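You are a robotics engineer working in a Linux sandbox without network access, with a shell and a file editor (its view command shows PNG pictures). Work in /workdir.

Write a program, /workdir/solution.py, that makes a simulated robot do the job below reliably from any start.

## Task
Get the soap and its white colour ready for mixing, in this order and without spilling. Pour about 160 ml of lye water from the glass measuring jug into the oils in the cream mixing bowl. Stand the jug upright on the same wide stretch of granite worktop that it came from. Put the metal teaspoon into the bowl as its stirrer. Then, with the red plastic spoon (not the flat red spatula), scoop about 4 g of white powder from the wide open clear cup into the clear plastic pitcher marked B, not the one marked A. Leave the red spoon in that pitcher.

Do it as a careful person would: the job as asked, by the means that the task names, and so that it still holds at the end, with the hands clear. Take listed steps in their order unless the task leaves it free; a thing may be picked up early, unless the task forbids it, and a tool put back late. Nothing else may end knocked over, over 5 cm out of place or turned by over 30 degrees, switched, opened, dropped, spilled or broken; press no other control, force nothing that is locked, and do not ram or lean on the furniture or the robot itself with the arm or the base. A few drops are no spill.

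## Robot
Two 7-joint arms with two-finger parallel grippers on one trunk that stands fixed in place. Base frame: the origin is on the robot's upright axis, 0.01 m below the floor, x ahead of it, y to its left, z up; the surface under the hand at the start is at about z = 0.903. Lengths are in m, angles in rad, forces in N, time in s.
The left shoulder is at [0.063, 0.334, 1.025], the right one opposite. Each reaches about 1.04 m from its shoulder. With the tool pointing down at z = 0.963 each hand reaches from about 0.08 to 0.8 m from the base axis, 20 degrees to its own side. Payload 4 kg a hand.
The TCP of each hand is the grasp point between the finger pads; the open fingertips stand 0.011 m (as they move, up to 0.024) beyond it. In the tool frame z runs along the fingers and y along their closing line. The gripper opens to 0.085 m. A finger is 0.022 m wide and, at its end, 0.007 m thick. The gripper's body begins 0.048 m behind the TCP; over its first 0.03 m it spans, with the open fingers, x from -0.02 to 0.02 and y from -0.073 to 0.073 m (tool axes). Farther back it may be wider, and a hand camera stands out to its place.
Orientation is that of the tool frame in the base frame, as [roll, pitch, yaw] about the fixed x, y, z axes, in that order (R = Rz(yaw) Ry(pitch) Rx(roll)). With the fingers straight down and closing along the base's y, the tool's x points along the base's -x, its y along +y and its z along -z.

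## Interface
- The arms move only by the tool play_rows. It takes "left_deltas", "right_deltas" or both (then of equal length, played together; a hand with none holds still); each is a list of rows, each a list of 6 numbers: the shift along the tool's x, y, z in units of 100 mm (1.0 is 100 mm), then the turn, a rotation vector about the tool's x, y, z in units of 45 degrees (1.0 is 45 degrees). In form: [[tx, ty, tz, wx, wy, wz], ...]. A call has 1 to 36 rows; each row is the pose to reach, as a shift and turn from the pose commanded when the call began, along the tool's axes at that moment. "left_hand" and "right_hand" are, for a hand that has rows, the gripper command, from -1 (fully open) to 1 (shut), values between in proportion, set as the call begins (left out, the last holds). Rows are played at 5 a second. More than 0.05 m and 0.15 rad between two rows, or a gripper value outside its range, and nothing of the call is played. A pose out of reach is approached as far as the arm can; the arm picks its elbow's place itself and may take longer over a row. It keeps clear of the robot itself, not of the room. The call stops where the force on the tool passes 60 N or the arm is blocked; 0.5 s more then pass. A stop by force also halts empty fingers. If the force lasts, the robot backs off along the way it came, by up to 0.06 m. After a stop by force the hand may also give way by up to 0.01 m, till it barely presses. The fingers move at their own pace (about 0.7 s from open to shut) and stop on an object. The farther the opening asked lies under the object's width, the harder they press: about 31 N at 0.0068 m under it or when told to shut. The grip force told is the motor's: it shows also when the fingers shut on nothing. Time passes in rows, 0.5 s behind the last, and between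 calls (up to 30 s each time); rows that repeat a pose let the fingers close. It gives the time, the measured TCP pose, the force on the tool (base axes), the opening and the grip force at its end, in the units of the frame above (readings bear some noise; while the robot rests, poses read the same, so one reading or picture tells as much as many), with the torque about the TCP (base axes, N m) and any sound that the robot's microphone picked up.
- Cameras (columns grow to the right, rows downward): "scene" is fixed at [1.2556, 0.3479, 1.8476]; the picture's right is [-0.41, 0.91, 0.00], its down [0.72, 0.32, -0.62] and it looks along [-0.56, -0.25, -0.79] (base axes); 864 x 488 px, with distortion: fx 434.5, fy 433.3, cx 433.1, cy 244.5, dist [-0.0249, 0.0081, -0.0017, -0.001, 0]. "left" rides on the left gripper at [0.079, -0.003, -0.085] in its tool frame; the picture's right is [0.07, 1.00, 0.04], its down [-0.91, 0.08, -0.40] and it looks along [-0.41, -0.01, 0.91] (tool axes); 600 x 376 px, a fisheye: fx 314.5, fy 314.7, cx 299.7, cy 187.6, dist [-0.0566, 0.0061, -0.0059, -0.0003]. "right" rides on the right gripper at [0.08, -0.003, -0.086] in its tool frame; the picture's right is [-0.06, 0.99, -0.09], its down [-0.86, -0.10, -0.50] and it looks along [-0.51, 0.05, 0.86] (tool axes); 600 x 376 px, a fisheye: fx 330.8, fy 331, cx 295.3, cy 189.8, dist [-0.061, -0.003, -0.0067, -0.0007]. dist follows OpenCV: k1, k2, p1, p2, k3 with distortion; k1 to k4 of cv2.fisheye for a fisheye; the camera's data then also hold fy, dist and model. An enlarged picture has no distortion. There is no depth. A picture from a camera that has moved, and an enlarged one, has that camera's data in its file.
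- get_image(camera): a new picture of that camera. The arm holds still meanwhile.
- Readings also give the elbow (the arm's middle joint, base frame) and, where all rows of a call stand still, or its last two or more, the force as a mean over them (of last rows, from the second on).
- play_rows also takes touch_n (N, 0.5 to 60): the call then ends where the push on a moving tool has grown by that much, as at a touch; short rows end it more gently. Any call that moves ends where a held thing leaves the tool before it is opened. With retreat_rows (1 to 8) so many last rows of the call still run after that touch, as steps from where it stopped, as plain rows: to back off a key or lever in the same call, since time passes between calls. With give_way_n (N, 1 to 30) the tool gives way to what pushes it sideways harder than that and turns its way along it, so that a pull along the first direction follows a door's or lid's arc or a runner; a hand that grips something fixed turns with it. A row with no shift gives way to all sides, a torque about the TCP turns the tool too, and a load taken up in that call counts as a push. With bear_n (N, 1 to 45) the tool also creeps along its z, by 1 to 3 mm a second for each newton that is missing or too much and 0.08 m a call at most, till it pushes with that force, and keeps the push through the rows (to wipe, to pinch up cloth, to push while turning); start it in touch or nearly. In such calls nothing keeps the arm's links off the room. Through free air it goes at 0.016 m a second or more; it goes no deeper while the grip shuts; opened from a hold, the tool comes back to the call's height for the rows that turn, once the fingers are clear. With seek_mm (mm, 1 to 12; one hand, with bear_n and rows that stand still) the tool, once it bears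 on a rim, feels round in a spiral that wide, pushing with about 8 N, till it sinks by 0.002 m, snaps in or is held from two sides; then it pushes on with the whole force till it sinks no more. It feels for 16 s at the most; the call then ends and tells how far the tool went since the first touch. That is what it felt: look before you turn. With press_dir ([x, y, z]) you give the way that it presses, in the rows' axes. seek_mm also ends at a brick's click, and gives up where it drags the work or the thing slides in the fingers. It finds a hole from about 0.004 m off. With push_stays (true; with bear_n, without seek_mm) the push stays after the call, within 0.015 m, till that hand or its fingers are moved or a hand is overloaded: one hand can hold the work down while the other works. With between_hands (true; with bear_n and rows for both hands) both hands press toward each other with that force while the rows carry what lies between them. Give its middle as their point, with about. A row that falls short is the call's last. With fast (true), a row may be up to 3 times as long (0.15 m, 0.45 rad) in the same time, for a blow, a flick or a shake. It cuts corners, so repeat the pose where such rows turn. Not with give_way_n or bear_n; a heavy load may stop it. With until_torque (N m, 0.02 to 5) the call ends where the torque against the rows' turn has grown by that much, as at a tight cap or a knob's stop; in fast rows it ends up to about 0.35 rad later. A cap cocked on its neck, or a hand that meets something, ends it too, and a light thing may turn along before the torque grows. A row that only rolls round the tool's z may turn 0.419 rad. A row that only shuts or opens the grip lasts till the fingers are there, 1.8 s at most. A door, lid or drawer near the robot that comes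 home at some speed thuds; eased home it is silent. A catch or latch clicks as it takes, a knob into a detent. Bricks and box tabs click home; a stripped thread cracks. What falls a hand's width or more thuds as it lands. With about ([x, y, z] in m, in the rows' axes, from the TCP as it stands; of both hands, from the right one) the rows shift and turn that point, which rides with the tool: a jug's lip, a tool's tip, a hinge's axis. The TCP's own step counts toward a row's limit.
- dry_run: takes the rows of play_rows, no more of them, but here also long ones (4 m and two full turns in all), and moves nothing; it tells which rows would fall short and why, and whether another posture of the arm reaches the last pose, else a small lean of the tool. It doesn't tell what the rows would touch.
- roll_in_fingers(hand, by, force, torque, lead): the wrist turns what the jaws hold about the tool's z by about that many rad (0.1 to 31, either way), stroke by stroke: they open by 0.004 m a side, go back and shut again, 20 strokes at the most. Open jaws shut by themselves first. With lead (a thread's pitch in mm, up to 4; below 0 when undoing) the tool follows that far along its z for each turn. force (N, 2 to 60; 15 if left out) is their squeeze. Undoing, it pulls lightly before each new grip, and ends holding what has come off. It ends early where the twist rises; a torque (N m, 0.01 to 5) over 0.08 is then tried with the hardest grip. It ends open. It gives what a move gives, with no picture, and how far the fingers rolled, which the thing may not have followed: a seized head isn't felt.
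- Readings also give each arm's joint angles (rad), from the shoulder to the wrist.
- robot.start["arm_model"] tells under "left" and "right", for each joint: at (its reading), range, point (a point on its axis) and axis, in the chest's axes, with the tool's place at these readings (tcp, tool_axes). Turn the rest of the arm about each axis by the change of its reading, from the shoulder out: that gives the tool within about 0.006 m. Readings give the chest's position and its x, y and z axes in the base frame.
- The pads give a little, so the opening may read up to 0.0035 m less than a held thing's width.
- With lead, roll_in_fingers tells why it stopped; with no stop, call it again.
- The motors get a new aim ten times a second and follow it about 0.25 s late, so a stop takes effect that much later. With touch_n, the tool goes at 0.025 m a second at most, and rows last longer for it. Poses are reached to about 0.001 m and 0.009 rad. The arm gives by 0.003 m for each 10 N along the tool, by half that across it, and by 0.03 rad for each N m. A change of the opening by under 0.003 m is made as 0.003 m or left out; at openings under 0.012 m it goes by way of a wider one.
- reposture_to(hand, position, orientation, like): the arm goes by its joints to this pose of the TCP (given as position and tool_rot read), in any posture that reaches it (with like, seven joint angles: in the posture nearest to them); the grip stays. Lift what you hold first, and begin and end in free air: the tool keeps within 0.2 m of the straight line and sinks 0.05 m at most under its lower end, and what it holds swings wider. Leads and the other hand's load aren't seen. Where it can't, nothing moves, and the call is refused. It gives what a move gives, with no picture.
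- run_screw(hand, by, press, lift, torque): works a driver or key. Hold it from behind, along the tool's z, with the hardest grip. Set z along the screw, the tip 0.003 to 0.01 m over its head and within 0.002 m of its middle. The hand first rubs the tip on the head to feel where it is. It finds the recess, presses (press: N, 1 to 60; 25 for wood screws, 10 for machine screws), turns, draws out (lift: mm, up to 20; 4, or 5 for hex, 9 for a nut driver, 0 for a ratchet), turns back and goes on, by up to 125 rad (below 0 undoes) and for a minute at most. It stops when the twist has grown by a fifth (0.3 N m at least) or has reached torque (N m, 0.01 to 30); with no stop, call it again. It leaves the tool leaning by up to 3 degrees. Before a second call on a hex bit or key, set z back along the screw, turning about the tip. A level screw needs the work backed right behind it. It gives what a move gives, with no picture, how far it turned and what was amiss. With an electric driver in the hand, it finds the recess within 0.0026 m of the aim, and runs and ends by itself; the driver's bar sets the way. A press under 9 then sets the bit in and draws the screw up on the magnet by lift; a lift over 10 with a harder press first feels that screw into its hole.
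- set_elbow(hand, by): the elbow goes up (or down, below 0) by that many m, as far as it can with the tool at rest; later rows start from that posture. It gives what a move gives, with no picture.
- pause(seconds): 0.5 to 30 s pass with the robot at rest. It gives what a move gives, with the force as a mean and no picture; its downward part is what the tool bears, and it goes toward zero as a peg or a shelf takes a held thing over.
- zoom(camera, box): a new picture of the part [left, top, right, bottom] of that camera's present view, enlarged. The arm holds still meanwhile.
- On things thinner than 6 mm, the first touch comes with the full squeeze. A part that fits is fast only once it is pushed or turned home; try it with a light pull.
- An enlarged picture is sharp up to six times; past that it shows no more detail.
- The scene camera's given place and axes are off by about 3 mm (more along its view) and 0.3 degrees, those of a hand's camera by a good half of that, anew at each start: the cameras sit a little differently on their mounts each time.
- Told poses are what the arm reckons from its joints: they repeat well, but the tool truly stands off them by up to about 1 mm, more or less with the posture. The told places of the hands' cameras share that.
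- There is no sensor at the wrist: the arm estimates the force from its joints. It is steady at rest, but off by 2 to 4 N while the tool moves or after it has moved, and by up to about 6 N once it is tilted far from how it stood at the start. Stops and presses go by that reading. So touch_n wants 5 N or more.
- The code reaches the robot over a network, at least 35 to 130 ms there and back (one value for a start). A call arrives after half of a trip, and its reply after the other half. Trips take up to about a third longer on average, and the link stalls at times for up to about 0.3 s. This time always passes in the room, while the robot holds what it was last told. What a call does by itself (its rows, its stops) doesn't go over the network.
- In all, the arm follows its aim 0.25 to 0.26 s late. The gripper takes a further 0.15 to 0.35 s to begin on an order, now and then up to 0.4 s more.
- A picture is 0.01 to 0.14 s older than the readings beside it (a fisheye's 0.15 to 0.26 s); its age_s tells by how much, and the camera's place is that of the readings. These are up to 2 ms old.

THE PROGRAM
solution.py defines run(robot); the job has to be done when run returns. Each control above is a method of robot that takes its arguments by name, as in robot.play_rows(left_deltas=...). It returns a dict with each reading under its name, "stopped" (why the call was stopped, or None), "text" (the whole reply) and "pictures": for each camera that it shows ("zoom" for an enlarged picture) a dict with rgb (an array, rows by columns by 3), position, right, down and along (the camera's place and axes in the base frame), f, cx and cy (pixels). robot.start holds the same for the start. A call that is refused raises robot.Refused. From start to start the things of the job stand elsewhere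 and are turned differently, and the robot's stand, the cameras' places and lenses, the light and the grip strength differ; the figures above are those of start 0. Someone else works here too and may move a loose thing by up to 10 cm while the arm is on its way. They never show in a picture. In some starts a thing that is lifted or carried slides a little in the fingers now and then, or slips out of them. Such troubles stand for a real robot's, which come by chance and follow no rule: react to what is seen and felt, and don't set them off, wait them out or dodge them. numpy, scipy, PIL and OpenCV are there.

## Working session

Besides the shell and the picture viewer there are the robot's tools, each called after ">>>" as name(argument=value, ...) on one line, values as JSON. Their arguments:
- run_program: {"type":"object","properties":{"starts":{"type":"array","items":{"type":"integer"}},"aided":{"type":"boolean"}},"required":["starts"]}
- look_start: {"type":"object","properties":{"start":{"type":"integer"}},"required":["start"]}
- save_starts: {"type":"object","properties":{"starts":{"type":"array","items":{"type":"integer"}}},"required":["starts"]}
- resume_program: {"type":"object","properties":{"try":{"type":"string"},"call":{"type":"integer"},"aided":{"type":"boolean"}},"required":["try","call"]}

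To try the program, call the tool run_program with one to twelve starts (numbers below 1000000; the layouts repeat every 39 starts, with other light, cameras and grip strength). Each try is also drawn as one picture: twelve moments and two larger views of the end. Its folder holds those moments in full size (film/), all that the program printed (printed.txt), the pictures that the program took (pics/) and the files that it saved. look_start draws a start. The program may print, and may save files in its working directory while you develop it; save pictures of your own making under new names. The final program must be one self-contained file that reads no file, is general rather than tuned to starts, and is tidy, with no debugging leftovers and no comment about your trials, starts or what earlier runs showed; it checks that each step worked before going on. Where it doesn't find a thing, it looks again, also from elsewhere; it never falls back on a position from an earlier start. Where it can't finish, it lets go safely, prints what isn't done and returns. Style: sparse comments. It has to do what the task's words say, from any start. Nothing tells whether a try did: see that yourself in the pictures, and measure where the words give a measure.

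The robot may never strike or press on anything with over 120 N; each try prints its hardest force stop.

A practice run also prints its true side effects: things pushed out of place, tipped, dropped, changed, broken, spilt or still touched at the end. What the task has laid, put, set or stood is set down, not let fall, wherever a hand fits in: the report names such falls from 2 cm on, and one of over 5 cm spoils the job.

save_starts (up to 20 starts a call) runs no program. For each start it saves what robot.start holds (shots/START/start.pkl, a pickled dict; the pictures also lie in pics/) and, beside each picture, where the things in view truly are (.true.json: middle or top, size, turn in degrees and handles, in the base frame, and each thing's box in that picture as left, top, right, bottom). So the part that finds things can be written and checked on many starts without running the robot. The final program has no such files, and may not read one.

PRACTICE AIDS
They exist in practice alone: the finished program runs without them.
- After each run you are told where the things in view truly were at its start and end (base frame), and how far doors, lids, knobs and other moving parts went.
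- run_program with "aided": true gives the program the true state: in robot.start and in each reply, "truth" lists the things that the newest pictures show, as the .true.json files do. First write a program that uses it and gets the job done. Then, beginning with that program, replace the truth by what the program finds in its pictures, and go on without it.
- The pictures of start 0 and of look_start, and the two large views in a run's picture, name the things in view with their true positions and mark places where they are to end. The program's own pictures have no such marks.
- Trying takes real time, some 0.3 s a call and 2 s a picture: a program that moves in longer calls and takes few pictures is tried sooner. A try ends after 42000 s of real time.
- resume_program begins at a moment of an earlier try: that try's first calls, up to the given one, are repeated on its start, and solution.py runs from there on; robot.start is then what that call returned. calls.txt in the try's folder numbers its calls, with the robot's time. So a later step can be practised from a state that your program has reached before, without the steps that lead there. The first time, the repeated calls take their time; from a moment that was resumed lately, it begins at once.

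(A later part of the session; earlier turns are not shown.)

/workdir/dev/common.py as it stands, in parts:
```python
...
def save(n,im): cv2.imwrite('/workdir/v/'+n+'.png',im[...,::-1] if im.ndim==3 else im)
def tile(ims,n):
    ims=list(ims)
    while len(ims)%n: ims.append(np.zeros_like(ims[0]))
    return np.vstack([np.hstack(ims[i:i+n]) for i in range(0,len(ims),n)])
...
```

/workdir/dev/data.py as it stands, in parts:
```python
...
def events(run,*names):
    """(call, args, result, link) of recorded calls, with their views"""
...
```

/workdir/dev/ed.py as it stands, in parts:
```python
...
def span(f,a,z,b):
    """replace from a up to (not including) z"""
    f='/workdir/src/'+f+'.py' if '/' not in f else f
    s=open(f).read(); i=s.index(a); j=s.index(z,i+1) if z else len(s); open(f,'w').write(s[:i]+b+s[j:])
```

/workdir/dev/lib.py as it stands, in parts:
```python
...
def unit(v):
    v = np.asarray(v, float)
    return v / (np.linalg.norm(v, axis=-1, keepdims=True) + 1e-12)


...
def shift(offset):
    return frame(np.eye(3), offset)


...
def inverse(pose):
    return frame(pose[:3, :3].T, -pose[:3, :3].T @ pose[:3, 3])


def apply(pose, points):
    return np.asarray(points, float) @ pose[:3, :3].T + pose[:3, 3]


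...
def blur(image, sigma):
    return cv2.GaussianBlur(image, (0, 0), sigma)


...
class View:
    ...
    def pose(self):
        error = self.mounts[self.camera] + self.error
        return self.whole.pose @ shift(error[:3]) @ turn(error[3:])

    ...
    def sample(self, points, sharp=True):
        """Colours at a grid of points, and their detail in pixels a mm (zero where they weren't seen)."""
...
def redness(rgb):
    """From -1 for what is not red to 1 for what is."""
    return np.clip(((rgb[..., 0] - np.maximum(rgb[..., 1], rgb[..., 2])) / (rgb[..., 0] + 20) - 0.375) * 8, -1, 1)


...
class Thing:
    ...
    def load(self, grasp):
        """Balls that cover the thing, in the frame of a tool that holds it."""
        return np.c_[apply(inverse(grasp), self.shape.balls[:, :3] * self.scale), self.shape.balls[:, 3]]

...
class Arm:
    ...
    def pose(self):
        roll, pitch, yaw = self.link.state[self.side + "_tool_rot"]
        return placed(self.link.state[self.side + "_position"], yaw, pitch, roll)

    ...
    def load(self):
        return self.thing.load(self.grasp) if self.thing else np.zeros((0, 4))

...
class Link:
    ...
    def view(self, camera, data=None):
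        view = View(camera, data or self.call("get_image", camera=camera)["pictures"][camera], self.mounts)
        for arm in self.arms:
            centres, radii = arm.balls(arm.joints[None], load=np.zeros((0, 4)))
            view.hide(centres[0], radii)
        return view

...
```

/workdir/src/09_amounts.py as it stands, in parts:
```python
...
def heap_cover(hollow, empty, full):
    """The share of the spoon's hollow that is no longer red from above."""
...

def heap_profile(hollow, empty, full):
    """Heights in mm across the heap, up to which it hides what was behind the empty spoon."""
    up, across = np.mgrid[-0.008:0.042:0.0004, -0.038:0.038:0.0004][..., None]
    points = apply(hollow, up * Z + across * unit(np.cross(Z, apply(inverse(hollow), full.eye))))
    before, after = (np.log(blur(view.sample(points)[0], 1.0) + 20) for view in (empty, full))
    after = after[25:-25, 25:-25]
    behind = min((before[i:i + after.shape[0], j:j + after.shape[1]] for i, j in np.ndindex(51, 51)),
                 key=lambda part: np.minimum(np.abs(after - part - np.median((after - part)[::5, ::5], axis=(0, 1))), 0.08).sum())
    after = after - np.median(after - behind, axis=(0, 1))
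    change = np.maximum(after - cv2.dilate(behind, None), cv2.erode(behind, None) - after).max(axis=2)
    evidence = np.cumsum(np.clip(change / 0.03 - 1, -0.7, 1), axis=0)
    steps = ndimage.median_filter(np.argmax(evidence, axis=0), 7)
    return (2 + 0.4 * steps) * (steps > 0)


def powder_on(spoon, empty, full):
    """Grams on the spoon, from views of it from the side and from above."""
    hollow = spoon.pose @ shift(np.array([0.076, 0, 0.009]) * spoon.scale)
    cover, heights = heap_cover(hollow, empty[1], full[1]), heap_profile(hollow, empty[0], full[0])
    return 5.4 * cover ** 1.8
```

```bash
cd /workdir && sed -n 1,330p src/12_job.py
```

```text
# ---------------------------------------------------------------- the steps

class Step:
    """A part of the job. After trouble its attempt can be made again, and goes on from where it got to."""

    spoons = ()

    def __init__(self, sight):
        self.sight, self.link, self.world, self.things = sight, sight.link, sight.world, sight.things

    @property
    def holder(self):
        return next((arm for arm in self.link.arms if arm.thing), None)

    def regard(self, arm, shape, views, beyond=0.0):
        """Corrects the arm's grasp where the thing is seen to have slid in the fingers."""
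        held = arm.held
        seen = shape.in_hand(views, held, arm.pose)
        slid = np.linalg.norm(seen.middle - held.middle) + 0.1 * distance(seen.pose, held.pose)[1]
        if seen.score > 0.5 * shape.least and slid > beyond:
            arm.grasp = inverse(seen.pose) @ arm.pose

    def picks(self, spoon, spots, pitches, arms):
        """Plans to take a lying spoon by its handle; the first of the spots and of the pitches is liked best."""
        plans = []
        for spot, pitch, side, roll in itertools.product(spots, pitches, (1, -1), (0, 8, -8, 15, -15)):
            grasp = pinch((spot, 0, 0.001 + 0.011 * abs(np.cos(rad(pitch)))), rad(pitch), side) @ shift(-0.024 * Z)
            tool = shift(0.016 * abs(rad(roll)) * Z) @ spoon.pose @ turn(rad(roll) * X) @ grasp
            weight = 0.96 ** abs(pitch - pitches[0]) * 0.9 ** abs(roll) * (1 - 10 * abs(spot - spots[0]))
            plans += [Plan(arm=arm, grasp=grasp, tool=tool, weight=weight,
                           route=[shift(z * Z) @ tool for z in (0.08, 0.01)]) for arm in arms]
        return ranked(plans, steps=3, opening=0.018, trust=4)

    def pick(self, plan, spoon):
        """Feels for the worktop with the fingertips, and shuts them just over it."""
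        arm = plan.arm
        arm.grip(0.018)
        begin(plan)
        arm.move([shift(0.03 * Z) @ plan.tool], step=0.015)
        self.sight.confirm(spoon.shape)
        arm.move([shift(0.008 * Z) @ plan.tool], step=0.005, touch_n=12)
        arm.follow([shift(-0.007 * Z) @ plan.tool], step=0.001, touch_n=5)
        arm.move([shift(0.001 * Z) @ arm.pose])
        arm.take(spoon, plan.grasp)
        arm.move(plan.route[:1], step=0.012, ease=True)
        arm.check_hold()

    def lean_in(self, plan, vessel):
        """Lowers the held spoon into a vessel till its tip touches the bottom, and lets go."""
        arm = plan.arm
        begin(plan)
        self.sight.confirm(vessel)
        arm.move(plan.route[1:-1], step=0.012, swing=0.06, ease=True)
        arm.check_hold()
        arm.follow([shift(-0.014 * Z) @ plan.route[-2]], step=0.001, touch_n=4)
        arm.release(0.018, 0.08)


class Lye(Step):
    goal = "pour 160 ml of lye water into the bowl and stand the jug back"
    spoons = (TEASPOON, SPOON)
    AMOUNT = 160

    def __init__(self, sight):
        super().__init__(sight)
        self.at_first, self.last_tilt = None, None

    @staticmethod
    def tilt_for(jug, kept):
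        """The tilt in degrees at which the jug keeps so many millilitres."""
        return np.interp(kept / jug.scale ** 3, [0, 38, 59, 82, 110, 142, 177, 215, 300, 430],
                         [85, 69, 66, 63, 60, 57, 54, 51, 45, 36])

    def tipped(self, spot, yaw, tilt):
        """The jug's pose when it is tilted by so many degrees to pour onto a spot of the bowl's bottom."""
        scale = self.things[BOWL].scale
        height = np.interp(tilt, [0, 25, 45, 60, 80], [0.245, 0.225, 0.195, 0.17, 0.15]) * scale
        lip = placed(spot - 0.02 * heading(yaw) + height * Z, yaw, rad(tilt))
        return lip @ shift(np.array([-0.064, 0, -0.103]) * scale)

    def ways(self, arm, jug):
        """Ways for the jug to the bowl. For a bowl far off it goes more tilted, and pours on the near side."""
        bowl = self.things[BOWL].foot
        for swing, (lift, tilt, nearer, weight) in itertools.product(
                rad(np.arange(-270, 271, 15)), [(0.14, 18, 0, 1), (0.14, 30, 0.035, 0.4), (0.29, 18, 0, 0.2)]):
            yaw, raised = yaw_of(jug.pose) + swing, shift(lift * Z) @ jug.pose
            spot = bowl + nearer * unit((arm.chain.shoulder - bowl) * (1, 1, 0))
            over = self.tipped(spot, yaw, tilt)
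            middle = [placed(raised[:3, 3] + share * (over - raised)[:3, 3] * (1, 1, lift < 0.2), yaw - (1 - share) * swing,
                             rad(tilt) * min(1, 1.5 * share)) for share in (0.25, 0.5, 0.75)]
            yield Plan(arm=arm, spot=spot, yaw=yaw, tilt=tilt, way=[raised, *middle, over], weight=weight * (1 - 0.07 * abs(swing)))

    def plans(self, jug, tilt):
        ways = [way for arm in self.link.arms if np.linalg.norm(arm.chain.shoulder - jug.foot) < 0.7
                for way in self.ways(arm, jug)]
        plans = []
        for wall, side, lean in itertools.product((1, -1), (-1, 1), (0, -15, 15, -30)):
            # The fingers pinch the middle of a flat of the wall, a little behind its side.
            spot = np.array([0, wall * 0.054, 0.088]) * jug.scale
            grasp = turn(wall * rad(10.5) * Z) @ turn(-wall * rad(8) * X, spot) @ pinch(spot, rad(90 + lean), side)
            for plan in map(copy.copy, ways):
                poses = [jug.pose, *plan.way] + [self.tipped(plan.spot, plan.yaw, angle) for angle in (40, tilt + 5)]
                plan.route = [jug.pose @ grasp @ shift(-0.07 * Z)] + [pose @ grasp for pose in poses]
                plan.grasp, plan.load, plan.weight = grasp, jug.load(grasp), plan.weight * 0.985 ** abs(lean)
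                plans.append(plan)
        return ranked(plans, opening=0.036, skip=(JUG,), trust=4)

    def attempt(self):
        for _ in range(4):
            jug, views = self.sight.locate(JUG)
            kept = lye_in(jug, views)
            self.at_first = self.at_first or kept
            if self.at_first - kept > 0.92 * self.AMOUNT:
                print(f"Poured about {self.at_first - kept:.0f} ml.")
                return
            tilt = self.tilt_for(jug, self.at_first - self.AMOUNT)
            if self.last_tilt:
                tilt += np.clip(self.last_tilt - self.tilt_for(jug, kept), 0, 5)
            self.sight.locate(BOWL)
            self.sight.rest()
            self.pour(choose(self.world, "pour from the jug", lambda: self.plans(jug, tilt)), jug, tilt)
        raise Trouble("too little lye water came out")

    def pour(self, plan, jug, tilt):
        arm = plan.arm
        arm.grip(0.036)
        begin(plan)
        arm.move([plan.route[1] @ shift(-0.045 * Z)])
        self.sight.confirm(JUG)
        arm.move([plan.route[1]], step=0.005, touch_n=10)
        arm.take(jug, plan.grasp)
        try:
            arm.carry(plan.way[:1], step=0.012, ease=True)
            self.check_seat(arm)
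            arm.carry(plan.way, step=0.02, swing=0.1, ease=True)
            self.sight.confirm(BOWL)
            self.check_seat(arm)
            self.tip(plan, (plan.tilt, 31, 38), 0.05)
            self.tip(plan, np.linspace(40, tilt, 4), 0.025)
            self.link.call("pause", seconds=2.0)
            self.last_tilt = tilt
            self.tip(plan, (45, 31, plan.tilt), 0.1)
            self.link.call("pause", seconds=1.5)
        finally:
            arm.check_hold()
            if arm.thing:
                self.stand(arm, plan.way, jug)

    def check_seat(self, arm):
        self.regard(arm, JUG, [self.link.view(arm.side)], beyond=0.0065)

    def tip(self, plan, tilts, swing):
        plan.arm.carry([self.tipped(plan.spot, plan.yaw, tilt) for tilt in tilts], step=0.02, swing=swing, ease=True)

    def stand(self, arm, way, jug):
        """Takes the jug back the way it came, and lowers it till the worktop bears it."""
        reached = np.argmin([np.dot(distance(arm.held.pose, pose), (1, 0.2)) for pose in way])
        arm.carry(way[reached::-1], step=0.025, swing=0.12, ease=True)
        arm.carry([shift(0.04 * Z) @ jug.pose], step=0.015, ease=True)
        self.check_seat(arm)
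        arm.carry([shift(0.025 * Z) @ jug.pose], step=0.01, swing=0.05)
        arm.follow([shift(-0.012 * Z) @ jug.pose @ arm.grasp], step=0.0015, touch_n=7)
        arm.release(0.036, 0.07)


class Stirrer(Step):
    goal = "put the teaspoon into the bowl"
    spoons = (TEASPOON, SPOON)
    LEAN = 59

    def puts(self, arm, spoon, grasp):
        """Plans to lean the teaspoon against the bowl's wall, so steeply that it doesn't slide under the oils."""
        bowl, pitch, plans = self.things[BOWL], rad(self.LEAN), []
        ahead = (0.1365 * np.cos(pitch) + 0.0095 * np.sin(pitch) - 0.104) * bowl.scale
        for yaw in rad(np.arange(0, 360, 15)):
            tip = placed(bowl.foot + ahead * heading(yaw) + 0.014 * Z, yaw, pitch)
            tool = tip @ shift(np.array([-0.068, 0, -0.0095]) * spoon.scale) @ grasp
            route = [shift(z * Z + 0.025 * heading(yaw)) @ tool for z in (0.15, 0.025)]
            plans.append(Plan(arm=arm, load=spoon.load(grasp)[1:2], route=route + [tool, tool @ shift(-0.08 * Z)]))
        return ranked(plans, steps=12, opening=0.018, trust=4)

    def fetches(self, spoon):
        picks = self.picks(spoon, (-0.01, 0.0), (76, 68, 60), self.link.arms)
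        for pick in picks[:24]:
            pick.merit *= max((put.merit for put in self.puts(pick.arm, spoon, pick.grasp)), default=0)
        return by_merit(picks[:24])

    def attempt(self):
        self.sight.locate(BOWL)
        if not self.holder:
            spoon, _ = self.sight.locate(TEASPOON)
            self.sight.rest()
            self.pick(choose(self.world, "take the teaspoon", lambda: self.fetches(spoon)), spoon)
        arm = self.holder
        self.sight.rest(arm.other)
        plan = choose(self.world, "put the teaspoon into the bowl", lambda: self.puts(arm, arm.thing, arm.grasp))
        self.lean_in(plan, BOWL)
        self.sight.circle(self.things[BOWL].point(0, 0, 0.06))


class Colour(Step):
    goal = "scoop 4 g of white powder into pitcher B and leave the red spoon in it"
    spoons = (SPOON,)
    AMOUNT = 4.0
    SHOWN = (20, 105, 20)

    def __init__(self, sight):
        super().__init__(sight)
        self.grams, self.deeper, self.fetch = 0.0, 0.0, None

    def at(self, vessel, yaw, ahead, z, pitch, roll=0):
        """The spoon's pose with its tip so many mm ahead of a vessel's axis and over the worktop."""
        vessel = self.things[vessel]
        tip = placed(vessel.foot + (ahead * heading(yaw) + z * Z) * vessel.scale / 1000, yaw, rad(pitch), rad(roll))
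        return tip @ inverse(placed(np.array([0.0962, 0, 0.012]) * vessel.scale, pitch=rad(-2.5)))

    def end_grasp(self, side):
        """The tool in line with the spoon, with the pads on the flats of the handle's end."""
        return pinch((0.0085 - 0.0965 * self.things[CUP].scale, 0, 0.002), rad(-2.5), 1) @ turn(side * rad(90) * Z)

    def stroke(self, yaw, depth):
        """The spoon's way through the powder, from skimming it (depth 0) to sweeping the cup's bottom (1)."""
        skim = np.array([(0, 45, 62), (15, 16, 62), (22, 18, 56), (26, 26, 50)])
        sweep = np.array([(-10, 45, 68), (-5, 7, 68), (16, 9, 56), (26, 17, 50)])
        keys = [(0, 105, 45), *(skim + depth * (sweep - skim)), (27, 40, 39), (27, 62, 25), self.SHOWN]
        return [self.at(CUP, yaw, *key) for key in keys]

    def crossing(self, yaw, swing, height):
        """The spoon's way from over the cup to over the pitcher."""
        first, last = self.at(CUP, yaw, 20, height, 25), self.at(PITCHER, yaw + swing, 15, height, 25)
        cup, pitcher = self.things[CUP].foot, self.things[PITCHER].foot
        middle = [shift(share * (pitcher - cup)) @ turn(share * swing * Z, cup) @ first for share in (0.25, 0.5, 0.75)]
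        return [first, *middle, last, self.at(PITCHER, yaw + swing, 15, 165, 30)]

    def emptying(self, yaw, roll):
        return [self.at(PITCHER, yaw, 20, 110, 38, angle) for angle in (0, roll / 2, roll)]

    def rounds(self, arm, grasp):
        """Plans for a scoop, the way to the pitcher and the turn that empties the spoon there."""
        def rated(plans, steps):
            for plan in plans:
                plan.arm, plan.grasp, plan.load = arm, grasp, self.things[SPOON].load(grasp)
                plan.route = [pose @ grasp for pose in plan.poses]
            return ranked(plans, steps=steps, opening=0.004, skip=(CUP,), trust=4)

        yaws = rad(np.arange(0, 360, 12))
        scoops = rated([Plan(yaw=yaw, poses=self.stroke(yaw, 1)) for yaw in yaws], 8)
        turns = rated([Plan(yaw=yaw, roll=roll, poses=self.emptying(yaw, roll)) for yaw in yaws for roll in (120, -120)], 6)
        plans = []
        for scoop, over, height in itertools.product(scoops[:12], turns[:20], (190, 310)):
            swing = wrap(over.yaw - scoop.yaw)
            way = self.crossing(scoop.yaw, swing, height)
            plans.append(Plan(yaw=scoop.yaw, roll=over.roll, way=way, turn=over.poses, weight=(1 - 0.1 * abs(swing)) * 190 / height,
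                              poses=scoop.poses[-1:] + scoop.poses + way + over.poses))
        return rated(plans, 36)

    def fetches(self, spoon):
        """Plans to take the spoon so that its end stays free for the other hand, which then has to scoop."""
        plans, hand = [], hand_balls(0.03)
        for giver, side in itertools.product(self.link.arms, (1, -1)):
            taker = apply(self.end_grasp(side), hand[:, :3])
            picks = [pick for pick in self.picks(spoon, (0.005, 0.035, -0.025), (90, 80, 100, 68, 112), [giver])
                     if gaps(apply(pick.grasp, hand[:, :3]), hand[:, 3], taker, hand[:, 3]) > 0.015]
            plans += [Plan(pick=pick, side=side, merit=pick.merit * plan.merit) for pick in picks[:1]
                      for plan in self.rounds(giver.other, self.end_grasp(side))[:1]]
        return by_merit(plans)

    def hand_over(self, giver):
        """Passes the spoon to the other hand, which takes it by its end."""
        taker, grasp = giver.other, self.end_grasp(self.fetch.side)
        places = [placed(np.array([x, y, self.world.top + z]) * giver.mirror, rad(yaw) * giver.mirror[1], rad(pitch))
                  for x, y, z, yaw, pitch in itertools.product((0.33, 0.43), (0.02, 0.14), (0.2, 0.32), (60, 80, 100), (15, 35))]

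        def takes(place, depths):
            return Plan(arm=taker, place=place, route=[place @ grasp @ shift(z * Z) for z in depths])

        def offers():
            reached = ranked([takes(place, (-0.07, 0.02, -0.12)) for place in places], steps=4, opening=0.03, alone=True)
            return ranked([Plan(arm=giver, weight=plan.merit, route=[plan.place @ giver.grasp @ shift(z * Z) for z in (0, -0.06)])
                           for plan in reached], steps=2)

        begin(choose(self.world, "offer the red spoon", offers))
        taker.grip(0.03)
        begin(choose(self.world, "take over the red spoon", lambda: ranked([takes(giver.held.pose, (-0.07, -0.055, -0.12))], steps=4)))
        self.regard(giver, HELD_SPOON, self.sight.glance(giver.held.middle, 0.14))
        taker.move(takes(giver.held.pose, (-0.06, 0)).route, step=0.015, ease=True)
        taker.take(giver.thing, grasp)
        giver.release(0.03, 0.06)
        taker.carry([taker.held.pose @ shift(-0.12 * X)])

    def watch(self, arm):
        """Views of the spoon's bowl: by the hand that holds it, from straight above by the other, and the fixed one."""
        spoon, watcher = arm.held, arm.other
        target = spoon.point(0.076, 0, 0.009)
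        if watcher.opening < 0.08:
            watcher.grip(0.085)
        plans = []
        for lean, away in itertools.product([(0, 0), (0.2, 0), (0, 0.2), (0, -0.2), (0, 0.5), (0, -0.5)], (0.3, 0.38)):
            eye = target + away * spoon.pose[:3, :3] @ unit((*lean, 1))
            plans += [Plan(**vars(plan), weight=0.02 ** np.hypot(*lean)) for plan in self.sight.outlooks([watcher], [eye], target, 0.15)]
        begin(choose(self.world, "look at the red spoon", lambda: ranked(plans)))
        views = [self.sight.close_up(camera, target, half) for camera, half in ((arm.side, 0.05), (watcher.side, 0.09), ("scene", 0.14))]
        self.sight.rest(watcher)
        return views

    def spoonful(self, arm):
        plan = choose(self.world, "scoop", lambda: self.rounds(arm, arm.grasp))
        begin(plan)
        empty = self.watch(arm)
        self.regard(arm, HELD_SPOON, empty)
        wanted = self.AMOUNT - self.grams
        stroke = self.stroke(plan.yaw, np.clip((wanted - 1) / 3 + self.deeper, -0.3, 1.1))
        arm.carry(stroke[:1])
        self.sight.confirm(CUP)
        arm.carry(stroke[1:2], step=0.02)
        arm.carry(stroke[2:], step=0.008, swing=0.04, ease=True)
        heap = powder_on(arm.held, empty, self.watch(arm))
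        self.deeper = np.clip(self.deeper + 0.25 * (min(wanted, 3) - heap), -0.5, 1)
        if heap > wanted + 0.6:
            arm.carry([self.at(CUP, plan.yaw, 12, 55, 50, roll) for roll in (0, plan.roll / 2, plan.roll, plan.roll / 2, 0)] + stroke[:1])
        elif heap > 0.2:
            arm.carry(plan.way, step=0.025, swing=0.08, ease=True)
            self.sight.confirm(PITCHER)
            arm.carry(plan.turn, step=0.02, ease=True)
            self.grams += heap
            self.deeper += 0.12 * heap
            arm.carry(plan.turn[::-1] + plan.way[-1:])
```

```bash
cd /workdir && sed -n '331,$p' src/12_job.py
```

```text
    def leaves(self, arm):
        """Plans to lean the spoon against the pitcher's rim, with its tip in the far corner."""
        plans = []
        for yaw in rad(np.arange(0, 360, 12)):
            route = [self.at(PITCHER, yaw, *key) @ arm.grasp for key in ((15, 165, 30), (25, 105, 38), (31, 55, 50), (35, 12, 58))]
            beside = abs(wrap(yaw + np.pi - yaw_of(self.things[PITCHER].pose))) > rad(50)
            plans.append(Plan(arm=arm, load=arm.load[:0], weight=1 if beside else 0.4, route=route + [route[-1] @ shift(-0.08 * Z)]))
        return ranked(plans, steps=12, opening=0.018, trust=4)

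    def attempt(self):
        self.sight.locate(CUP)
        self.sight.locate(PITCHER)
        if not self.holder:
            spoon, _ = self.sight.locate(SPOON)
            self.sight.rest()
            self.fetch = choose(self.world, "take the red spoon", lambda: self.fetches(spoon))
            self.pick(self.fetch.pick, spoon)
        self.sight.rest(self.holder.other)
        if self.holder.grasp[0, 2] < 0.7:
            self.hand_over(self.holder)
        arm = self.holder
        self.sight.rest(arm.other)
        for _ in range(8):
            if self.grams < self.AMOUNT - 0.5:
                self.spoonful(arm)
        if self.grams < self.AMOUNT - 1:
            raise Trouble("too little powder came up")
        plan = choose(self.world, "leave the red spoon in the pitcher", lambda: self.leaves(arm))
        self.lean_in(plan, PITCHER)
        print(f"Scooped about {self.grams:.1f} g.")
        self.sight.circle(self.things[PITCHER].point(0, 0, 0.08))


def carry_out(step, tries=6):
    """Attempts a step till it is done; tells whether it is."""
    lost = not step.things
    for _ in range(tries):
        try:
            for arm in step.link.arms:
                arm.withdraw()
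            if lost:
                step.sight.survey(step.spoons)
                lost = False
            step.attempt()
            return True
        except Trouble as trouble:
            print(f"Trouble: {trouble}.")
            lost = lost or isinstance(trouble, Lost)
    return False


def run(robot):
    sight = Sight(Link(robot))
    steps = [Lye(sight), Stirrer(sight), Colour(sight)]
    while steps and carry_out(steps[0]):
        steps.pop(0)
    sight.rest()
    for step in steps:
        print(f"Not done: {step.goal}.")
```

```bash
cd /workdir && cat dev/calfit.py dev/calreg.py dev/weighed.json dev/data.py exp/trace.py exp/quick.py exp/cal.py build.py dev/logger.py; ls runs | tail -20
```

```text
import sys;sys.path.insert(0,'/workdir/dev')
from data import *
READ=json.load(open('/workdir/dev/weighed.json'))
ims=[]
def feats(spoon,empty,full):
    hollow=spoon.pose@shift(np.array([0.076,0,0.009])*spoon.scale)
    c,h=heap_cover(hollow,empty[1],full[1]),heap_profile(hollow,empty[0],full[0])
    up, across = np.mgrid[-0.004:0.032:0.0004, -0.028:0.028:0.0004][..., None]
    im=np.uint8(full[0].sample(apply(hollow, up * Z + across * unit(np.cross(Z, apply(inverse(hollow), full[0].eye)))))[0].clip(0,255))
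    for j,z in enumerate(h[:im.shape[1]]): im[min(int((z+4)/0.4),89),j]=(0,0,255)
    ims.append(im[::-1]);return c,h.sum()*0.4,(h>0).sum()*0.4,h.max()
F={r:np.array([feats(*a) for n,a,_,link in events(r,'powder_on')]) for r in READ}
save('a',tile(ims,9));pickle.dump((F,READ),open('/tmp/cal.pkl','wb'))
import pickle,numpy as np
F,READ=pickle.load(open('/tmp/cal.pkl','rb'));res=[]
for p in np.arange(0,2.1,0.25):
  for q in (0,0.5,0.75,1,1.25):
   for a0 in (0,100,200)[:3 if q else 1]:
    f=lambda X:X[:,0]**p*((X[:,1]+a0)/100)**q
    A=np.vstack([np.c_[np.r_[0,np.cumsum(f(F[r]))],np.tile(np.eye(len(F))[k],(len(READ[r]),1))] for k,r in enumerate(F)]);y=np.concatenate([READ[r] for r in F])
    x=np.linalg.lstsq(A,y,rcond=None)[0];res.append(((A@x-y).std().round(3),p,q,a0,x[0].round(3),np.concatenate([x[0]*f(F[r]) for r in F]).round(1)))
res.sort(key=lambda r:r[0])
for r in res[:6]+[r for r in res if r[2]==0][:1]: print(*r[:5],*r[5][:18])
print(*np.vstack(list(F.values()))[:,1].round())
{"028_start1001":[77,80,81,85,85,86,87,89,89,91],"028_start3926":[62,65,66,70,71,72,73,74,75,76]}
import sys;sys.path.insert(0,'/workdir/dev')
from common import *
from lib import *
import time
SURV=sorted(glob.glob('/workdir/runs/014_*'))+sorted(glob.glob('/workdir/runs/013_*'))
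class Replay:
    def __init__(s,start): s.start=start
def survey(run,upto=10**9):
    """link, views, truth of a logged run"""
    d,L=load_log(run)
    fs=[f for f in sorted(glob.glob(d+'/pics/*.png'),key=lambda f:int(os.path.basename(f).split('_')[0])) if '/000_' not in f]
    st=L[0][3];st['pictures']={c:load_pic(f'{d}/pics/000_{c}.png') for c in ('scene','left','right')}
    link=Link(Replay(st));T={};views=[link.view('scene',st['pictures']['scene'])];last={'scene':views[0]};views[0].n=0
    for n,name,kw,r in L:
        if n>upto: break
        for t in r.get('truth',[]):
            if t['name']=='plastic pitcher' and t['centre'][1]>0.42: t['name']='pitcher A'
            T.setdefault(t['name'],t)
        if n==0: continue
        link.state.update({k:v for k,v in r.items() if k!='pictures'})
        if name=='get_image':
            c=kw['camera'];last[c]=link.view(c,load_pic(fs.pop(0)));views.append(last[c]);last[c].n=n;last[c].state=dict(link.state)
        elif name=='zoom': last[kw['camera']].add(Picture(load_pic(fs.pop(0))))
    return link,views,T
def up(im):
    im=np.asarray(im)
    return np.ascontiguousarray(np.clip(im,0,255).astype(np.uint8)[::-1,::-1])
def ready(run):
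    link,V,T=survey(run);top,m,e=pickle.load(open('/workdir/cache/'+os.path.basename(run)+'.pkl','rb'))
    link.mounts.update(m);link.world.top=top
    for v,x in zip(V,e): v.error=x
    return link,V,T,top
def tpose(T,name,top,dx=0):
    t=T[name];return placed([*t['centre'][:2],top],rad(t['yaw']))@shift([dx,0,0])
NAMES=((BOWL,'mixing bowl',0),(JUG,'glass measuring jug',0.0254),(PITCHER,'plastic pitcher',0.0108),(CUP,'clear powder cup',0),(TEASPOON,'teaspoon',0),(SPOON,'plastic spoon',0))
def events(run,*names):
    """(call, args, result, link) of recorded calls, with their views"""
    import lib
    d,L=load_log(run)
    fs=[f for f in sorted(glob.glob(d+'/pics/*.png'),key=lambda f:int(os.path.basename(f).split('_')[0])) if '/000_' not in f]
    file={n:fs.pop(0) for n,name,kw,r in L if name in('get_image','zoom') and fs}
    st=L[0][3];st['pictures']={c:load_pic(f'{d}/pics/000_{c}.png') for c in ('scene','left','right')};link=Link(Replay(st))
    def view(n):
        link.state.update({k:v for l in L[:n+1] for k,v in l[3].items() if k!='pictures'});v=link.view(L[n][2]['camera'],load_pic(file[n]));v.n=n
        while n+1<len(L) and L[n+1][1]=='zoom': n+=1;v.add(Picture(load_pic(file[n])))
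        return v
    def heavy(x):
        if isinstance(x,tuple): return view(x[1]) if x[0]=='view' else getattr(lib,x[1]) if x[0]=='shape' else Thing(heavy(x[1]),*x[2:])
        return [heavy(y) for y in x] if isinstance(x,list) else x
    link.at=view
    if not names: yield link;return
    with open(d+'/events.pkl','rb') as f:
        while f.peek(1):
            name,n,a,r,m,top,things=pickle.load(f)
            if name in names:
                link.mounts.update(m);link.world.top=top;link.world.things={t.shape:t for t in heavy(things)};yield n,heavy(a),heavy(r),link

# dev tracing: prints what the steps see and decide
def _say(*a):
    print('  #%d t%.0f' % (_R._n, _R_state().get('time', 0)), *a)
_LINK = []
def _R_state():
    return _LINK[0].state if _LINK else {}
def _wrapm(owner, name, show):
    old = getattr(owner, name) if not isinstance(owner, dict) else owner[name]
    def new(*a, **k):
        import time as _t
        t0 = _t.process_time()
        r = old(*a, **k)
        try:
            s = show(r, *a, **k)
        except Exception as e:
            s = 'show failed %r' % e
        if s is not None: _say(name, s, '(%.1fs)' % (_t.process_time() - t0))
        return r
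    if isinstance(owner, dict): owner[name] = new
    else: setattr(owner, name, new)
def _th(t):
    return '%s %.4f %.4f %.4f yaw %.1f s %.3f score %.2f' % (t.shape.name, *t.foot, np.degrees(yaw_of(t.pose)), t.scale, t.score)
_wrapm(Link, '__init__', lambda r, s, robot: _LINK.append(s))
_wrapm(Sight, 'search', lambda r, s, shape, views, *a, **k: '%d views: ' % len(views) + (_th(r[0]) + ' next %s' % ['%.2f' % t.score for t in r[1:3]] if r else 'no ' + shape.name))
_wrapm(Shape, 'in_hand', lambda r, s, views, thing, tool, *a, **k: '%s score %.2f d %s mm w %s deg' % (s.name, r.score, np.round(difference(thing.pose, r.pose)[0] * 1000, 1), np.round(np.degrees(difference(thing.pose, r.pose)[1]), 1)))
_wrapm(globals(), 'choose', lambda r, w, aim, planner: '%s: merit %.2f share %.1f %s' % (aim, r.merit, w.share, getattr(getattr(r, 'arm', None), 'side', '')) if 'worktop' not in aim else None)
_wrapm(globals(), 'lye_in', lambda r, *a: '%.0f' % r)
_wrapm(globals(), 'powder_on', lambda r, *a, **k: '%.2f' % r)
_wrapm(Arm, 'take', lambda r, s, *a: '%s opening %.4f z %.4f' % (s.side, s.opening, s.pose[2, 3] - s.world.top))
def _keep(r, s, *a, **k):
    np.save('heights%d.npy' % _R._n, np.uint8(s.world.heights * 200))
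    return 'top %.4f' % s.world.top
_wrapm(Sight, 'survey', _keep)
import pickle as _pk
def _light(x):
    if isinstance(x, View): return ('view', x.n)
    if isinstance(x, Thing): return ('thing', _light(x.shape), x.pose, x.scale, x.score)
    if isinstance(x, Shape): return ('shape', next(k for k, v in globals().items() if v is x))
    if isinstance(x, (list, tuple)): return [_light(y) for y in x]
    return x if isinstance(x, (np.ndarray, float, int, str, bool, np.generic)) else None
def _record(name):
    def f(r, *a, **k):
        L = _LINK[0]
        with open('events.pkl', 'ab') as g: _pk.dump((name, _R._n, _light(a), _light(r), L.mounts, L.world.top, _light(list(L.world.things.values()))), g)
    return f
_wrapm(Link, 'view', lambda r, *a, **k: setattr(r, 'n', _R._n))
_wrapm(Shape, 'in_hand', _record('in_hand')); _wrapm(Sight, 'search', _record('search')); _wrapm(globals(), 'powder_on', _record('powder_on')); _wrapm(globals(), 'lye_in', _record('lye_in'))
_wrapm(Thing, 'seen_in', _record('seen_in')); _wrapm(Thing, 'seen_in', lambda r, s, v: None if r else 'NOT ' + s.shape.name)

# dev: true places instead of vision (aided runs)
import json as _json, os as _os
_NAMES=((BOWL,'mixing bowl',0),(JUG,'glass measuring jug',0.0254),(PITCHER,'plastic pitcher',0.0108),(CUP,'clear powder cup',0),(TEASPOON,'teaspoon',0),(SPOON,'plastic spoon',0))
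def quick(robot):
    sight = Sight(Link(robot)); W = sight.world
    T = {t['name']: t for t in robot.start['truth'] if not (t['name']=='plastic pitcher' and t['centre'][1]>0.42)}
    W.top = T['mixing bowl']['foot_top_z'][0]; s = T['mixing bowl']['size'][0]/0.235
    tp = lambda n, dx=0: placed([*T[n]['centre'][:2], W.top], rad(T[n]['yaw'])) @ shift([dx*s,0,0])
    sight.rest()
    for c in ('scene', 'left', 'right'):
        if any(n not in T for _, n, _ in _NAMES):
            T.update({t['name']: t for t in sight.link.call('get_image', camera=c)['truth'] if not (t['name']=='plastic pitcher' and t['centre'][1]>0.42)})
    W.things.update({sh: Thing(sh, tp(n, dx), s, 1) for sh, n, dx in _NAMES if n in T})
    H = np.zeros(ROOM.shape, np.float32); H[ROOM.xy[..., 0] > 0.78] = 0.2
    if 'wooden soap mould' in T:
        p = apply(inverse(tp('wooden soap mould')), ROOM.at(W.top)); H[(abs(p[...,0])<0.145)&(abs(p[...,1])<0.06)] = 0.13
    W.furnish(H)
    sight.locate = lambda shape: (W.things[shape], [])
    sight.confirm = lambda shape, views=None: W.things[shape]
    return sight

LIMIT = 3000
def run(robot):
    sight = quick(robot); link = sight.link; W = sight.world; L, R = link.arms; st = Colour(sight)
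    H = W.heights.copy(); H[ROOM.xy[..., 0] > 0.78] = 0; W.furnish(H)
    P = W.things[PITCHER].pose; gp = pinch([-0.098, 0, 0.108], rad(35), 1)
    K = placed([0.84, 0.75, W.top + 0.0195], rad(40))
    def read(): _say('read', sight.close_up('scene', np.array([0.76, 0.75, W.top + 0.02]), 0.05).n)
    route = [P @ gp @ shift(-0.08 * Z), P @ gp, shift(0.16 * Z) @ P @ gp, shift([-0.05, -0.15, 0.15]) @ K @ gp, shift(0.07 * Z) @ K @ gp, shift(0.02 * Z) @ K @ gp]
    W.furnish(H * 0.5); L.grip(0.045); begin(ranked([Plan(arm=L, route=route)], skip=(PITCHER,), trust=4)[0]); W.furnish(H)
    L.move([P @ gp], step=0.015); L.grip(0); L.move(route[2:], ease=True); L.follow([K @ gp], step=0.006)
    L.grip(0.045); L.move([K @ gp @ shift(-0.08 * Z), shift(0.1 * Z) @ K @ gp @ shift(-0.2 * Z)]); read()
    W.things[PITCHER].pose = K
    sight.rest()
    spoon = W.things[SPOON]
    st.fetch = choose(W, 'take', lambda: st.fetches(spoon)); st.pick(st.fetch.pick, spoon); st.hand_over(st.holder)
    arm = st.holder; sight.rest(arm.other)
    rng = np.random.default_rng(int(W.top * 1e5)); total = 0
    for k in range(9):
        plan = choose(W, 'scoop', lambda: st.rounds(arm, arm.grasp)); begin(plan)
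        empty = st.watch(arm); st.regard(arm, HELD_SPOON, empty)
        depth = min(1.1, rng.uniform(-0.1, 0.9) + 0.035 * total); _say('depth %.2f' % depth)
        stroke = st.stroke(plan.yaw, depth)
        arm.carry(stroke[:2], step=0.02); arm.carry(stroke[2:], step=0.008, swing=0.04, ease=True)
        full = st.watch(arm); total += powder_on(arm.held, empty, full)
        arm.carry(plan.way, step=0.025, swing=0.08, ease=True)
        sight.close_up(arm.side, arm.held.point(0.076, 0, 0.009), 0.05)
        arm.carry(plan.turn, step=0.02, ease=True); arm.carry(plan.turn[::-1] + plan.way[-1:]); read()
        if k < 2:
            sight.rest(); t = K[:3, 3]
            for p in ranked(sight.outlooks([L], [t + [-0.04, -0.02, 0.4]], t, 0.15))[:1]:
                begin(p); _say('bottom', sight.close_up('left', t, 0.07).n)
    print('ok')
import sys,glob
s=''.join(open(f).read() for f in sorted(glob.glob('/workdir/src/*.py')))
open('/workdir/dev/lib.py','w').write(s)
for f in sys.argv[1:]: s+='\n'+open(f).read()
if sys.argv[1:]: s+=open('/workdir/dev/logger.py').read()
open('/workdir/solution.py','w').write(s.rstrip()+'\n')

import pickle as _pickle, time as _time
class _Logged:
    def __init__(self, robot):
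        self._r = robot; self.start = robot.start; self.Refused = robot.Refused
        self._f = open('log.pkl', 'wb'); self._n = 0; self._g = open('times.txt', 'w', buffering=1); self._t0 = _time.time(); self._g.write(_time.ctime() + '\n')
        self._put('start', {}, robot.start)
    def _put(self, name, kw, rep):
        rep = dict(rep)
        rep['pictures'] = {c: {k: v for k, v in p.items() if k != 'rgb'} for c, p in rep.get('pictures', {}).items()}
        _pickle.dump((self._n, name, kw, rep), self._f); self._f.flush()
    def __getattr__(self, name):
        def f(**kw):
            t0 = _time.time()
            if t0 - self._t0 > globals().get('LIMIT', 1e9): raise SystemError('real time limit')
            try:
                rep = getattr(self._r, name)(**kw)
            except self.Refused as e:
                print('   [refused]', self._n, name, str(e)[:200], np.round(kw.get('like', 0), 2)); raise
            self._n += 1
            self._g.write('%d %s real %.1f sim %s\n' % (self._n, name, _time.time() - t0, rep.get('time')))
            self._put(name, kw, rep)
            if rep.get('stopped'): print('   [stopped]', self._n, name, rep['stopped'][:150])
            return rep
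        return f
_run = run
def run(robot):
    np.set_printoptions(precision=4, suppress=True, linewidth=160)
    global _R
    _R = _Logged(robot)
    import sys, traceback
    out = sys.stdout; sys.stdout = open('out.txt', 'w', buffering=1); t = _time.time()
    try: _run(_R)
    except Exception: traceback.print_exc(file=sys.stdout)
    sys.stdout = out
    print('real %.0f s |' % (_time.time() - t), open('out.txt').read().strip().split('\n')[-1][:150])
018_start26
019_start26
020_start26
021_start26
021_start65
022_start39
022_start41
023_start39
023_start41
023_start46
024_start39
024_start41
025_start1017
025_start2032
026_start1001
026_start3926
027_start1001
027_start3926
028_start1001
028_start3926
```

```bash
cd /workdir && export OPENBLAS_NUM_THREADS=1 && cat dev/ed.py dev/calview.py && cat > /tmp/h.py <<'E'
import sys;sys.path.insert(0,'/workdir/dev')
from data import *
ims=[]
for r in ('028_start1001','028_start3926','025_start2032'):
  for n,(spoon,empty,full),_,link in events(r,'powder_on'):
    hollow=spoon.pose@shift(np.array([0.076,0,0.009])*spoon.scale)
    up, across = np.mgrid[-0.012:0.032:0.0004, -0.03:0.03:0.0004][..., None]
    P=apply(hollow, up * Z + across * unit(np.cross(Z, apply(inverse(hollow), full[0].eye))))
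    ims.append(np.vstack([np.uint8(v[0].sample(P)[0].clip(0,255))[::-1] for v in (empty,full)]))
    print(r,n,apply(inverse(hollow), full[0].eye).round(3),apply(inverse(hollow), full[1].eye).round(3))
save('a',tile(ims,10))
E
python3 /tmp/h.py
```

```text
def sub(f,a,b,c=1):
    f='/workdir/src/'+f+'.py' if '/' not in f else f
    s=open(f).read(); assert a in s,(f,a[:60]); open(f,'w').write(s.replace(a,b) if c==0 else s.replace(a,b,c))
def span(f,a,z,b):
    """replace from a up to (not including) z"""
    f='/workdir/src/'+f+'.py' if '/' not in f else f
    s=open(f).read(); i=s.index(a); j=s.index(z,i+1) if z else len(s); open(f,'w').write(s[:i]+b+s[j:])
# calview.py RUN... : per scoop own view, top view, scale display
import sys;sys.path.insert(0,'/workdir/dev')
from data import *
rows=[];w=150
for run in sys.argv[1:]:
    reads=[int(l.split()[-1]) for l in open(f'/workdir/runs/{run}/out.txt') if ' read ' in l];cols=[]
    def crop(v,p,half):
        return np.uint8(v.sample(apply(frame(v.pose[:3,[1,0,2]],p),Grid(*around((0,0),half),2*half/w).at(0)[:w,:w]))[0].clip(0,255))
    def disp(link,n): return cv2.resize(link.at(n).parts[0][2].rgb,(w,w*2//3),interpolation=cv2.INTER_AREA)
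    for k,(n,(sp,e,f),r,link) in enumerate(events(run,'powder_on')):
        p=sp.point(0.076,0,0.012)
        if k==0: cols.append(np.vstack([crop(v,p,0.03) for v in e]+[disp(link,reads[0])]))
        cols.append(np.vstack([crop(v,p,0.03) for v in f]+[disp(link,reads[k+1])]))
    rows.append(np.hstack(cols))
save('a',np.vstack(pad(rows)))
028_start1001 61 [-0.244  0.074 -0.008] [-0.    -0.     0.381]
028_start1001 91 [-0.244  0.074 -0.008] [-0.     0.     0.379]
028_start1001 121 [-0.244  0.074 -0.008] [-0.001  0.     0.379]
028_start1001 151 [-0.244  0.074 -0.008] [-0.001  0.001  0.38 ]
028_start1001 181 [-0.244  0.074 -0.008] [-0.    -0.     0.379]
028_start1001 209 [-0.244  0.074 -0.008] [-0.     0.001  0.38 ]
028_start1001 238 [-0.243  0.074 -0.008] [-0.001  0.     0.38 ]
028_start1001 266 [-0.244  0.074 -0.008] [-0.001  0.     0.38 ]
028_start1001 297 [-0.244  0.073 -0.008] [-0.001  0.     0.38 ]
028_start3926 61 [-0.246  0.08  -0.014] [-0.     0.001  0.38 ]
028_start3926 96 [-0.245  0.081 -0.015] [-0.001  0.     0.38 ]
028_start3926 132 [-0.245  0.081 -0.015] [-0.001  0.     0.38 ]
028_start3926 166 [-0.245  0.081 -0.015] [-0.001  0.     0.38 ]
028_start3926 201 [-0.245  0.081 -0.015] [-0.001 -0.     0.38 ]
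028_start3926 235 [-0.245  0.081 -0.016] [-0.001  0.001  0.38 ]
028_start3926 270 [-0.245  0.082 -0.016] [-0.    0.    0.38]
028_start3926 304 [-0.245  0.081 -0.016] [-0.001  0.     0.38 ]
028_start3926 339 [-0.245  0.081 -0.016] [-0.     0.001  0.38 ]Traceback (most recent call last):
  File "/tmp/h.py", line 5, in <module>
    for n,(spoon,empty,full),_,link in events(r,'powder_on'):
          ^^^^^^^^^^^^^^^^^^
ValueError: too many values to unpack (expected 3)
```

View /workdir/v/a.png

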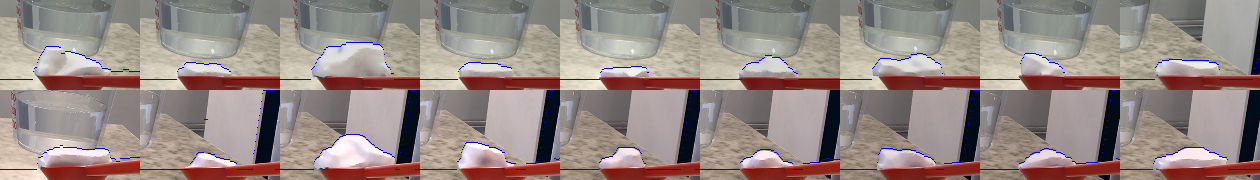

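```bash
cd /workdir && export OPENBLAS_NUM_THREADS=1 && sed -i "s/,'025_start2032'//; /print(r,n/d" /tmp/h.py && python3 /tmp/h.py
```

```text
(no output)
```

View /workdir/v/a.png

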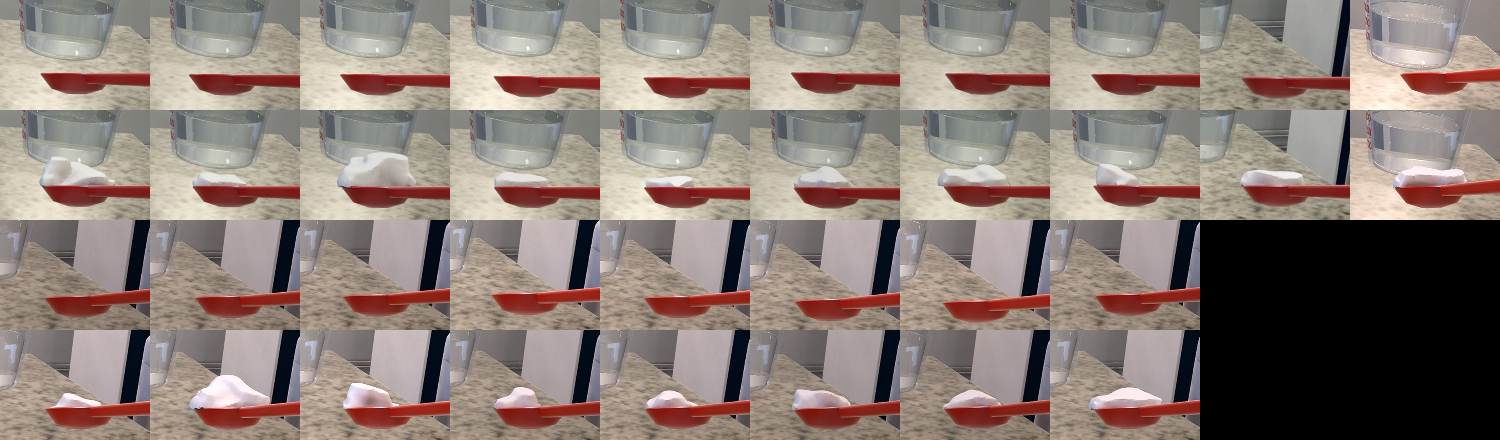

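```bash
cd /workdir && export OPENBLAS_NUM_THREADS=1 && PYTHONPATH=dev:$PYTHONPATH python3 - <<'E'
from ed import *
span('09_amounts','def heap_profile','', '''def heap_profile(hollow, empty, full):
    """Heights in mm over the spoon's rim, up to which the heap hides what was behind the empty spoon."""
    up, across = np.mgrid[-0.01:0.04:0.0004, -0.038:0.038:0.0004][..., None]
    points = up * Z + across * unit(np.cross(Z, apply(inverse(hollow), full.eye)))
    red = redness(full.sample(apply(hollow, points[:50, 70:120]))[0]).mean(axis=1) > 0
    points = apply(hollow, points + up[:50, 0, 0][red].max(initial=-0.004) * Z)
    before, after = (np.log(blur(view.sample(points)[0], 1.0) + 20) for view in (empty, full))
    after = after[25:-25, 25:-25]

    def unlike(part):
        return np.minimum(np.abs(after - part - np.median((after - part)[::5, ::5], axis=(0, 1))), 0.08).sum()

    behind = min((before[i:i + after.shape[0], j:j + after.shape[1]] for i, j in np.ndindex(51, 51)), key=unlike)
    after = after - np.median(after - behind, axis=(0, 1))
    change = np.maximum(after - cv2.dilate(behind, None), cv2.erode(behind, None) - after).max(axis=2)
    heights = 0.4 * np.argmax(np.cumsum(np.clip(change / 0.03 - 1, -0.7, 1), axis=0), axis=0)
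    return ndimage.median_filter(heights * (heights < 27), 7)


def powder_on(spoon, empty, full):
    """Grams on the spoon, from views of it from the side and from above."""
    hollow = spoon.pose @ shift(np.array([0.076, 0, 0.009]) * spoon.scale)
    cover, heights = heap_cover(hollow, empty[1], full[1]), heap_profile(hollow, empty[0], full[0])
    return 5.4 * cover ** 1.8
''')
E
python3 build.py && python3 dev/calfit.py && python3 dev/calreg.py && python3 -c "
import pickle,numpy as np
F,R=pickle.load(open('/tmp/cal.pkl','rb'))
for r in F: print(np.c_[F[r],np.diff(R[r])].round(2))"
```

```text
0.305 1.0 1 0 1.452 3.1 0.6 4.5 0.5 0.4 1.1 1.7 0.5 1.4 2.5 0.7 4.3 1.2 0.6 0.8 1.4 1.0 1.6
0.305 1.0 1.25 100 0.739 3.0 0.7 4.2 0.6 0.5 1.2 1.7 0.6 1.5 2.4 0.7 4.1 1.2 0.6 0.8 1.4 1.0 1.7
0.309 1.25 0.75 0 2.094 3.2 0.7 4.4 0.5 0.5 1.2 1.7 0.5 1.5 2.7 0.7 4.2 1.1 0.5 0.8 1.4 1.0 1.8
0.32 1.0 0.75 0 1.815 3.0 0.7 4.0 0.6 0.5 1.2 1.7 0.6 1.5 2.5 0.8 3.8 1.2 0.6 0.9 1.4 1.1 1.7
0.323 1.25 1 100 1.165 3.1 0.8 4.3 0.6 0.6 1.2 1.7 0.6 1.5 2.6 0.7 4.1 1.1 0.5 0.8 1.3 1.0 1.8
0.332 1.25 1.25 100 0.849 3.2 0.7 4.6 0.5 0.5 1.1 1.6 0.5 1.4 2.6 0.6 4.4 1.0 0.5 0.7 1.3 0.9 1.7
0.534 1.75 0 0 5.28 3.2 1.1 3.6 0.6 0.8 1.5 1.8 0.6 1.8 2.9 0.8 3.5 0.8 0.4 0.9 1.2 0.9 2.1
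281.0 99.0 381.0 123.0 78.0 153.0 211.0 124.0 184.0 240.0 132.0 371.0 238.0 179.0 146.0 228.0 199.0 194.0
[[7.6000e-01 2.8112e+02 4.2800e+01 1.2000e+01 3.0000e+00]
 [4.1000e-01 9.8880e+01 2.2800e+01 5.6000e+00 1.0000e+00]
 [8.1000e-01 3.8128e+02 4.3600e+01 1.4000e+01 4.0000e+00]
 [2.9000e-01 1.2320e+02 4.0800e+01 6.4000e+00 0.0000e+00]
 [3.5000e-01 7.7920e+01 1.9600e+01 4.8000e+00 1.0000e+00]
 [4.9000e-01 1.5344e+02 4.0400e+01 8.8000e+00 1.0000e+00]
 [5.4000e-01 2.1072e+02 4.3200e+01 9.2000e+00 2.0000e+00]
 [2.9000e-01 1.2416e+02 1.7200e+01 9.2000e+00 0.0000e+00]
 [5.4000e-01 1.8400e+02 4.2000e+01 1.1200e+01 2.0000e+00]]
[[7.1000e-01 2.4000e+02 4.1200e+01 8.0000e+00 3.0000e+00]
 [3.4000e-01 1.3152e+02 2.4400e+01 1.8800e+01 1.0000e+00]
 [7.9000e-01 3.7056e+02 3.8400e+01 1.9600e+01 4.0000e+00]
 [3.5000e-01 2.3808e+02 3.8800e+01 1.8400e+01 1.0000e+00]
 [2.2000e-01 1.7872e+02 2.8400e+01 1.8400e+01 1.0000e+00]
 [3.6000e-01 1.4624e+02 4.0000e+01 7.2000e+00 1.0000e+00]
 [4.3000e-01 2.2768e+02 3.8800e+01 1.7600e+01 1.0000e+00]
 [3.6000e-01 1.9888e+02 3.9200e+01 1.8800e+01 1.0000e+00]
 [5.8000e-01 1.9392e+02 2.9600e+01 8.8000e+00 1.0000e+00]]
```

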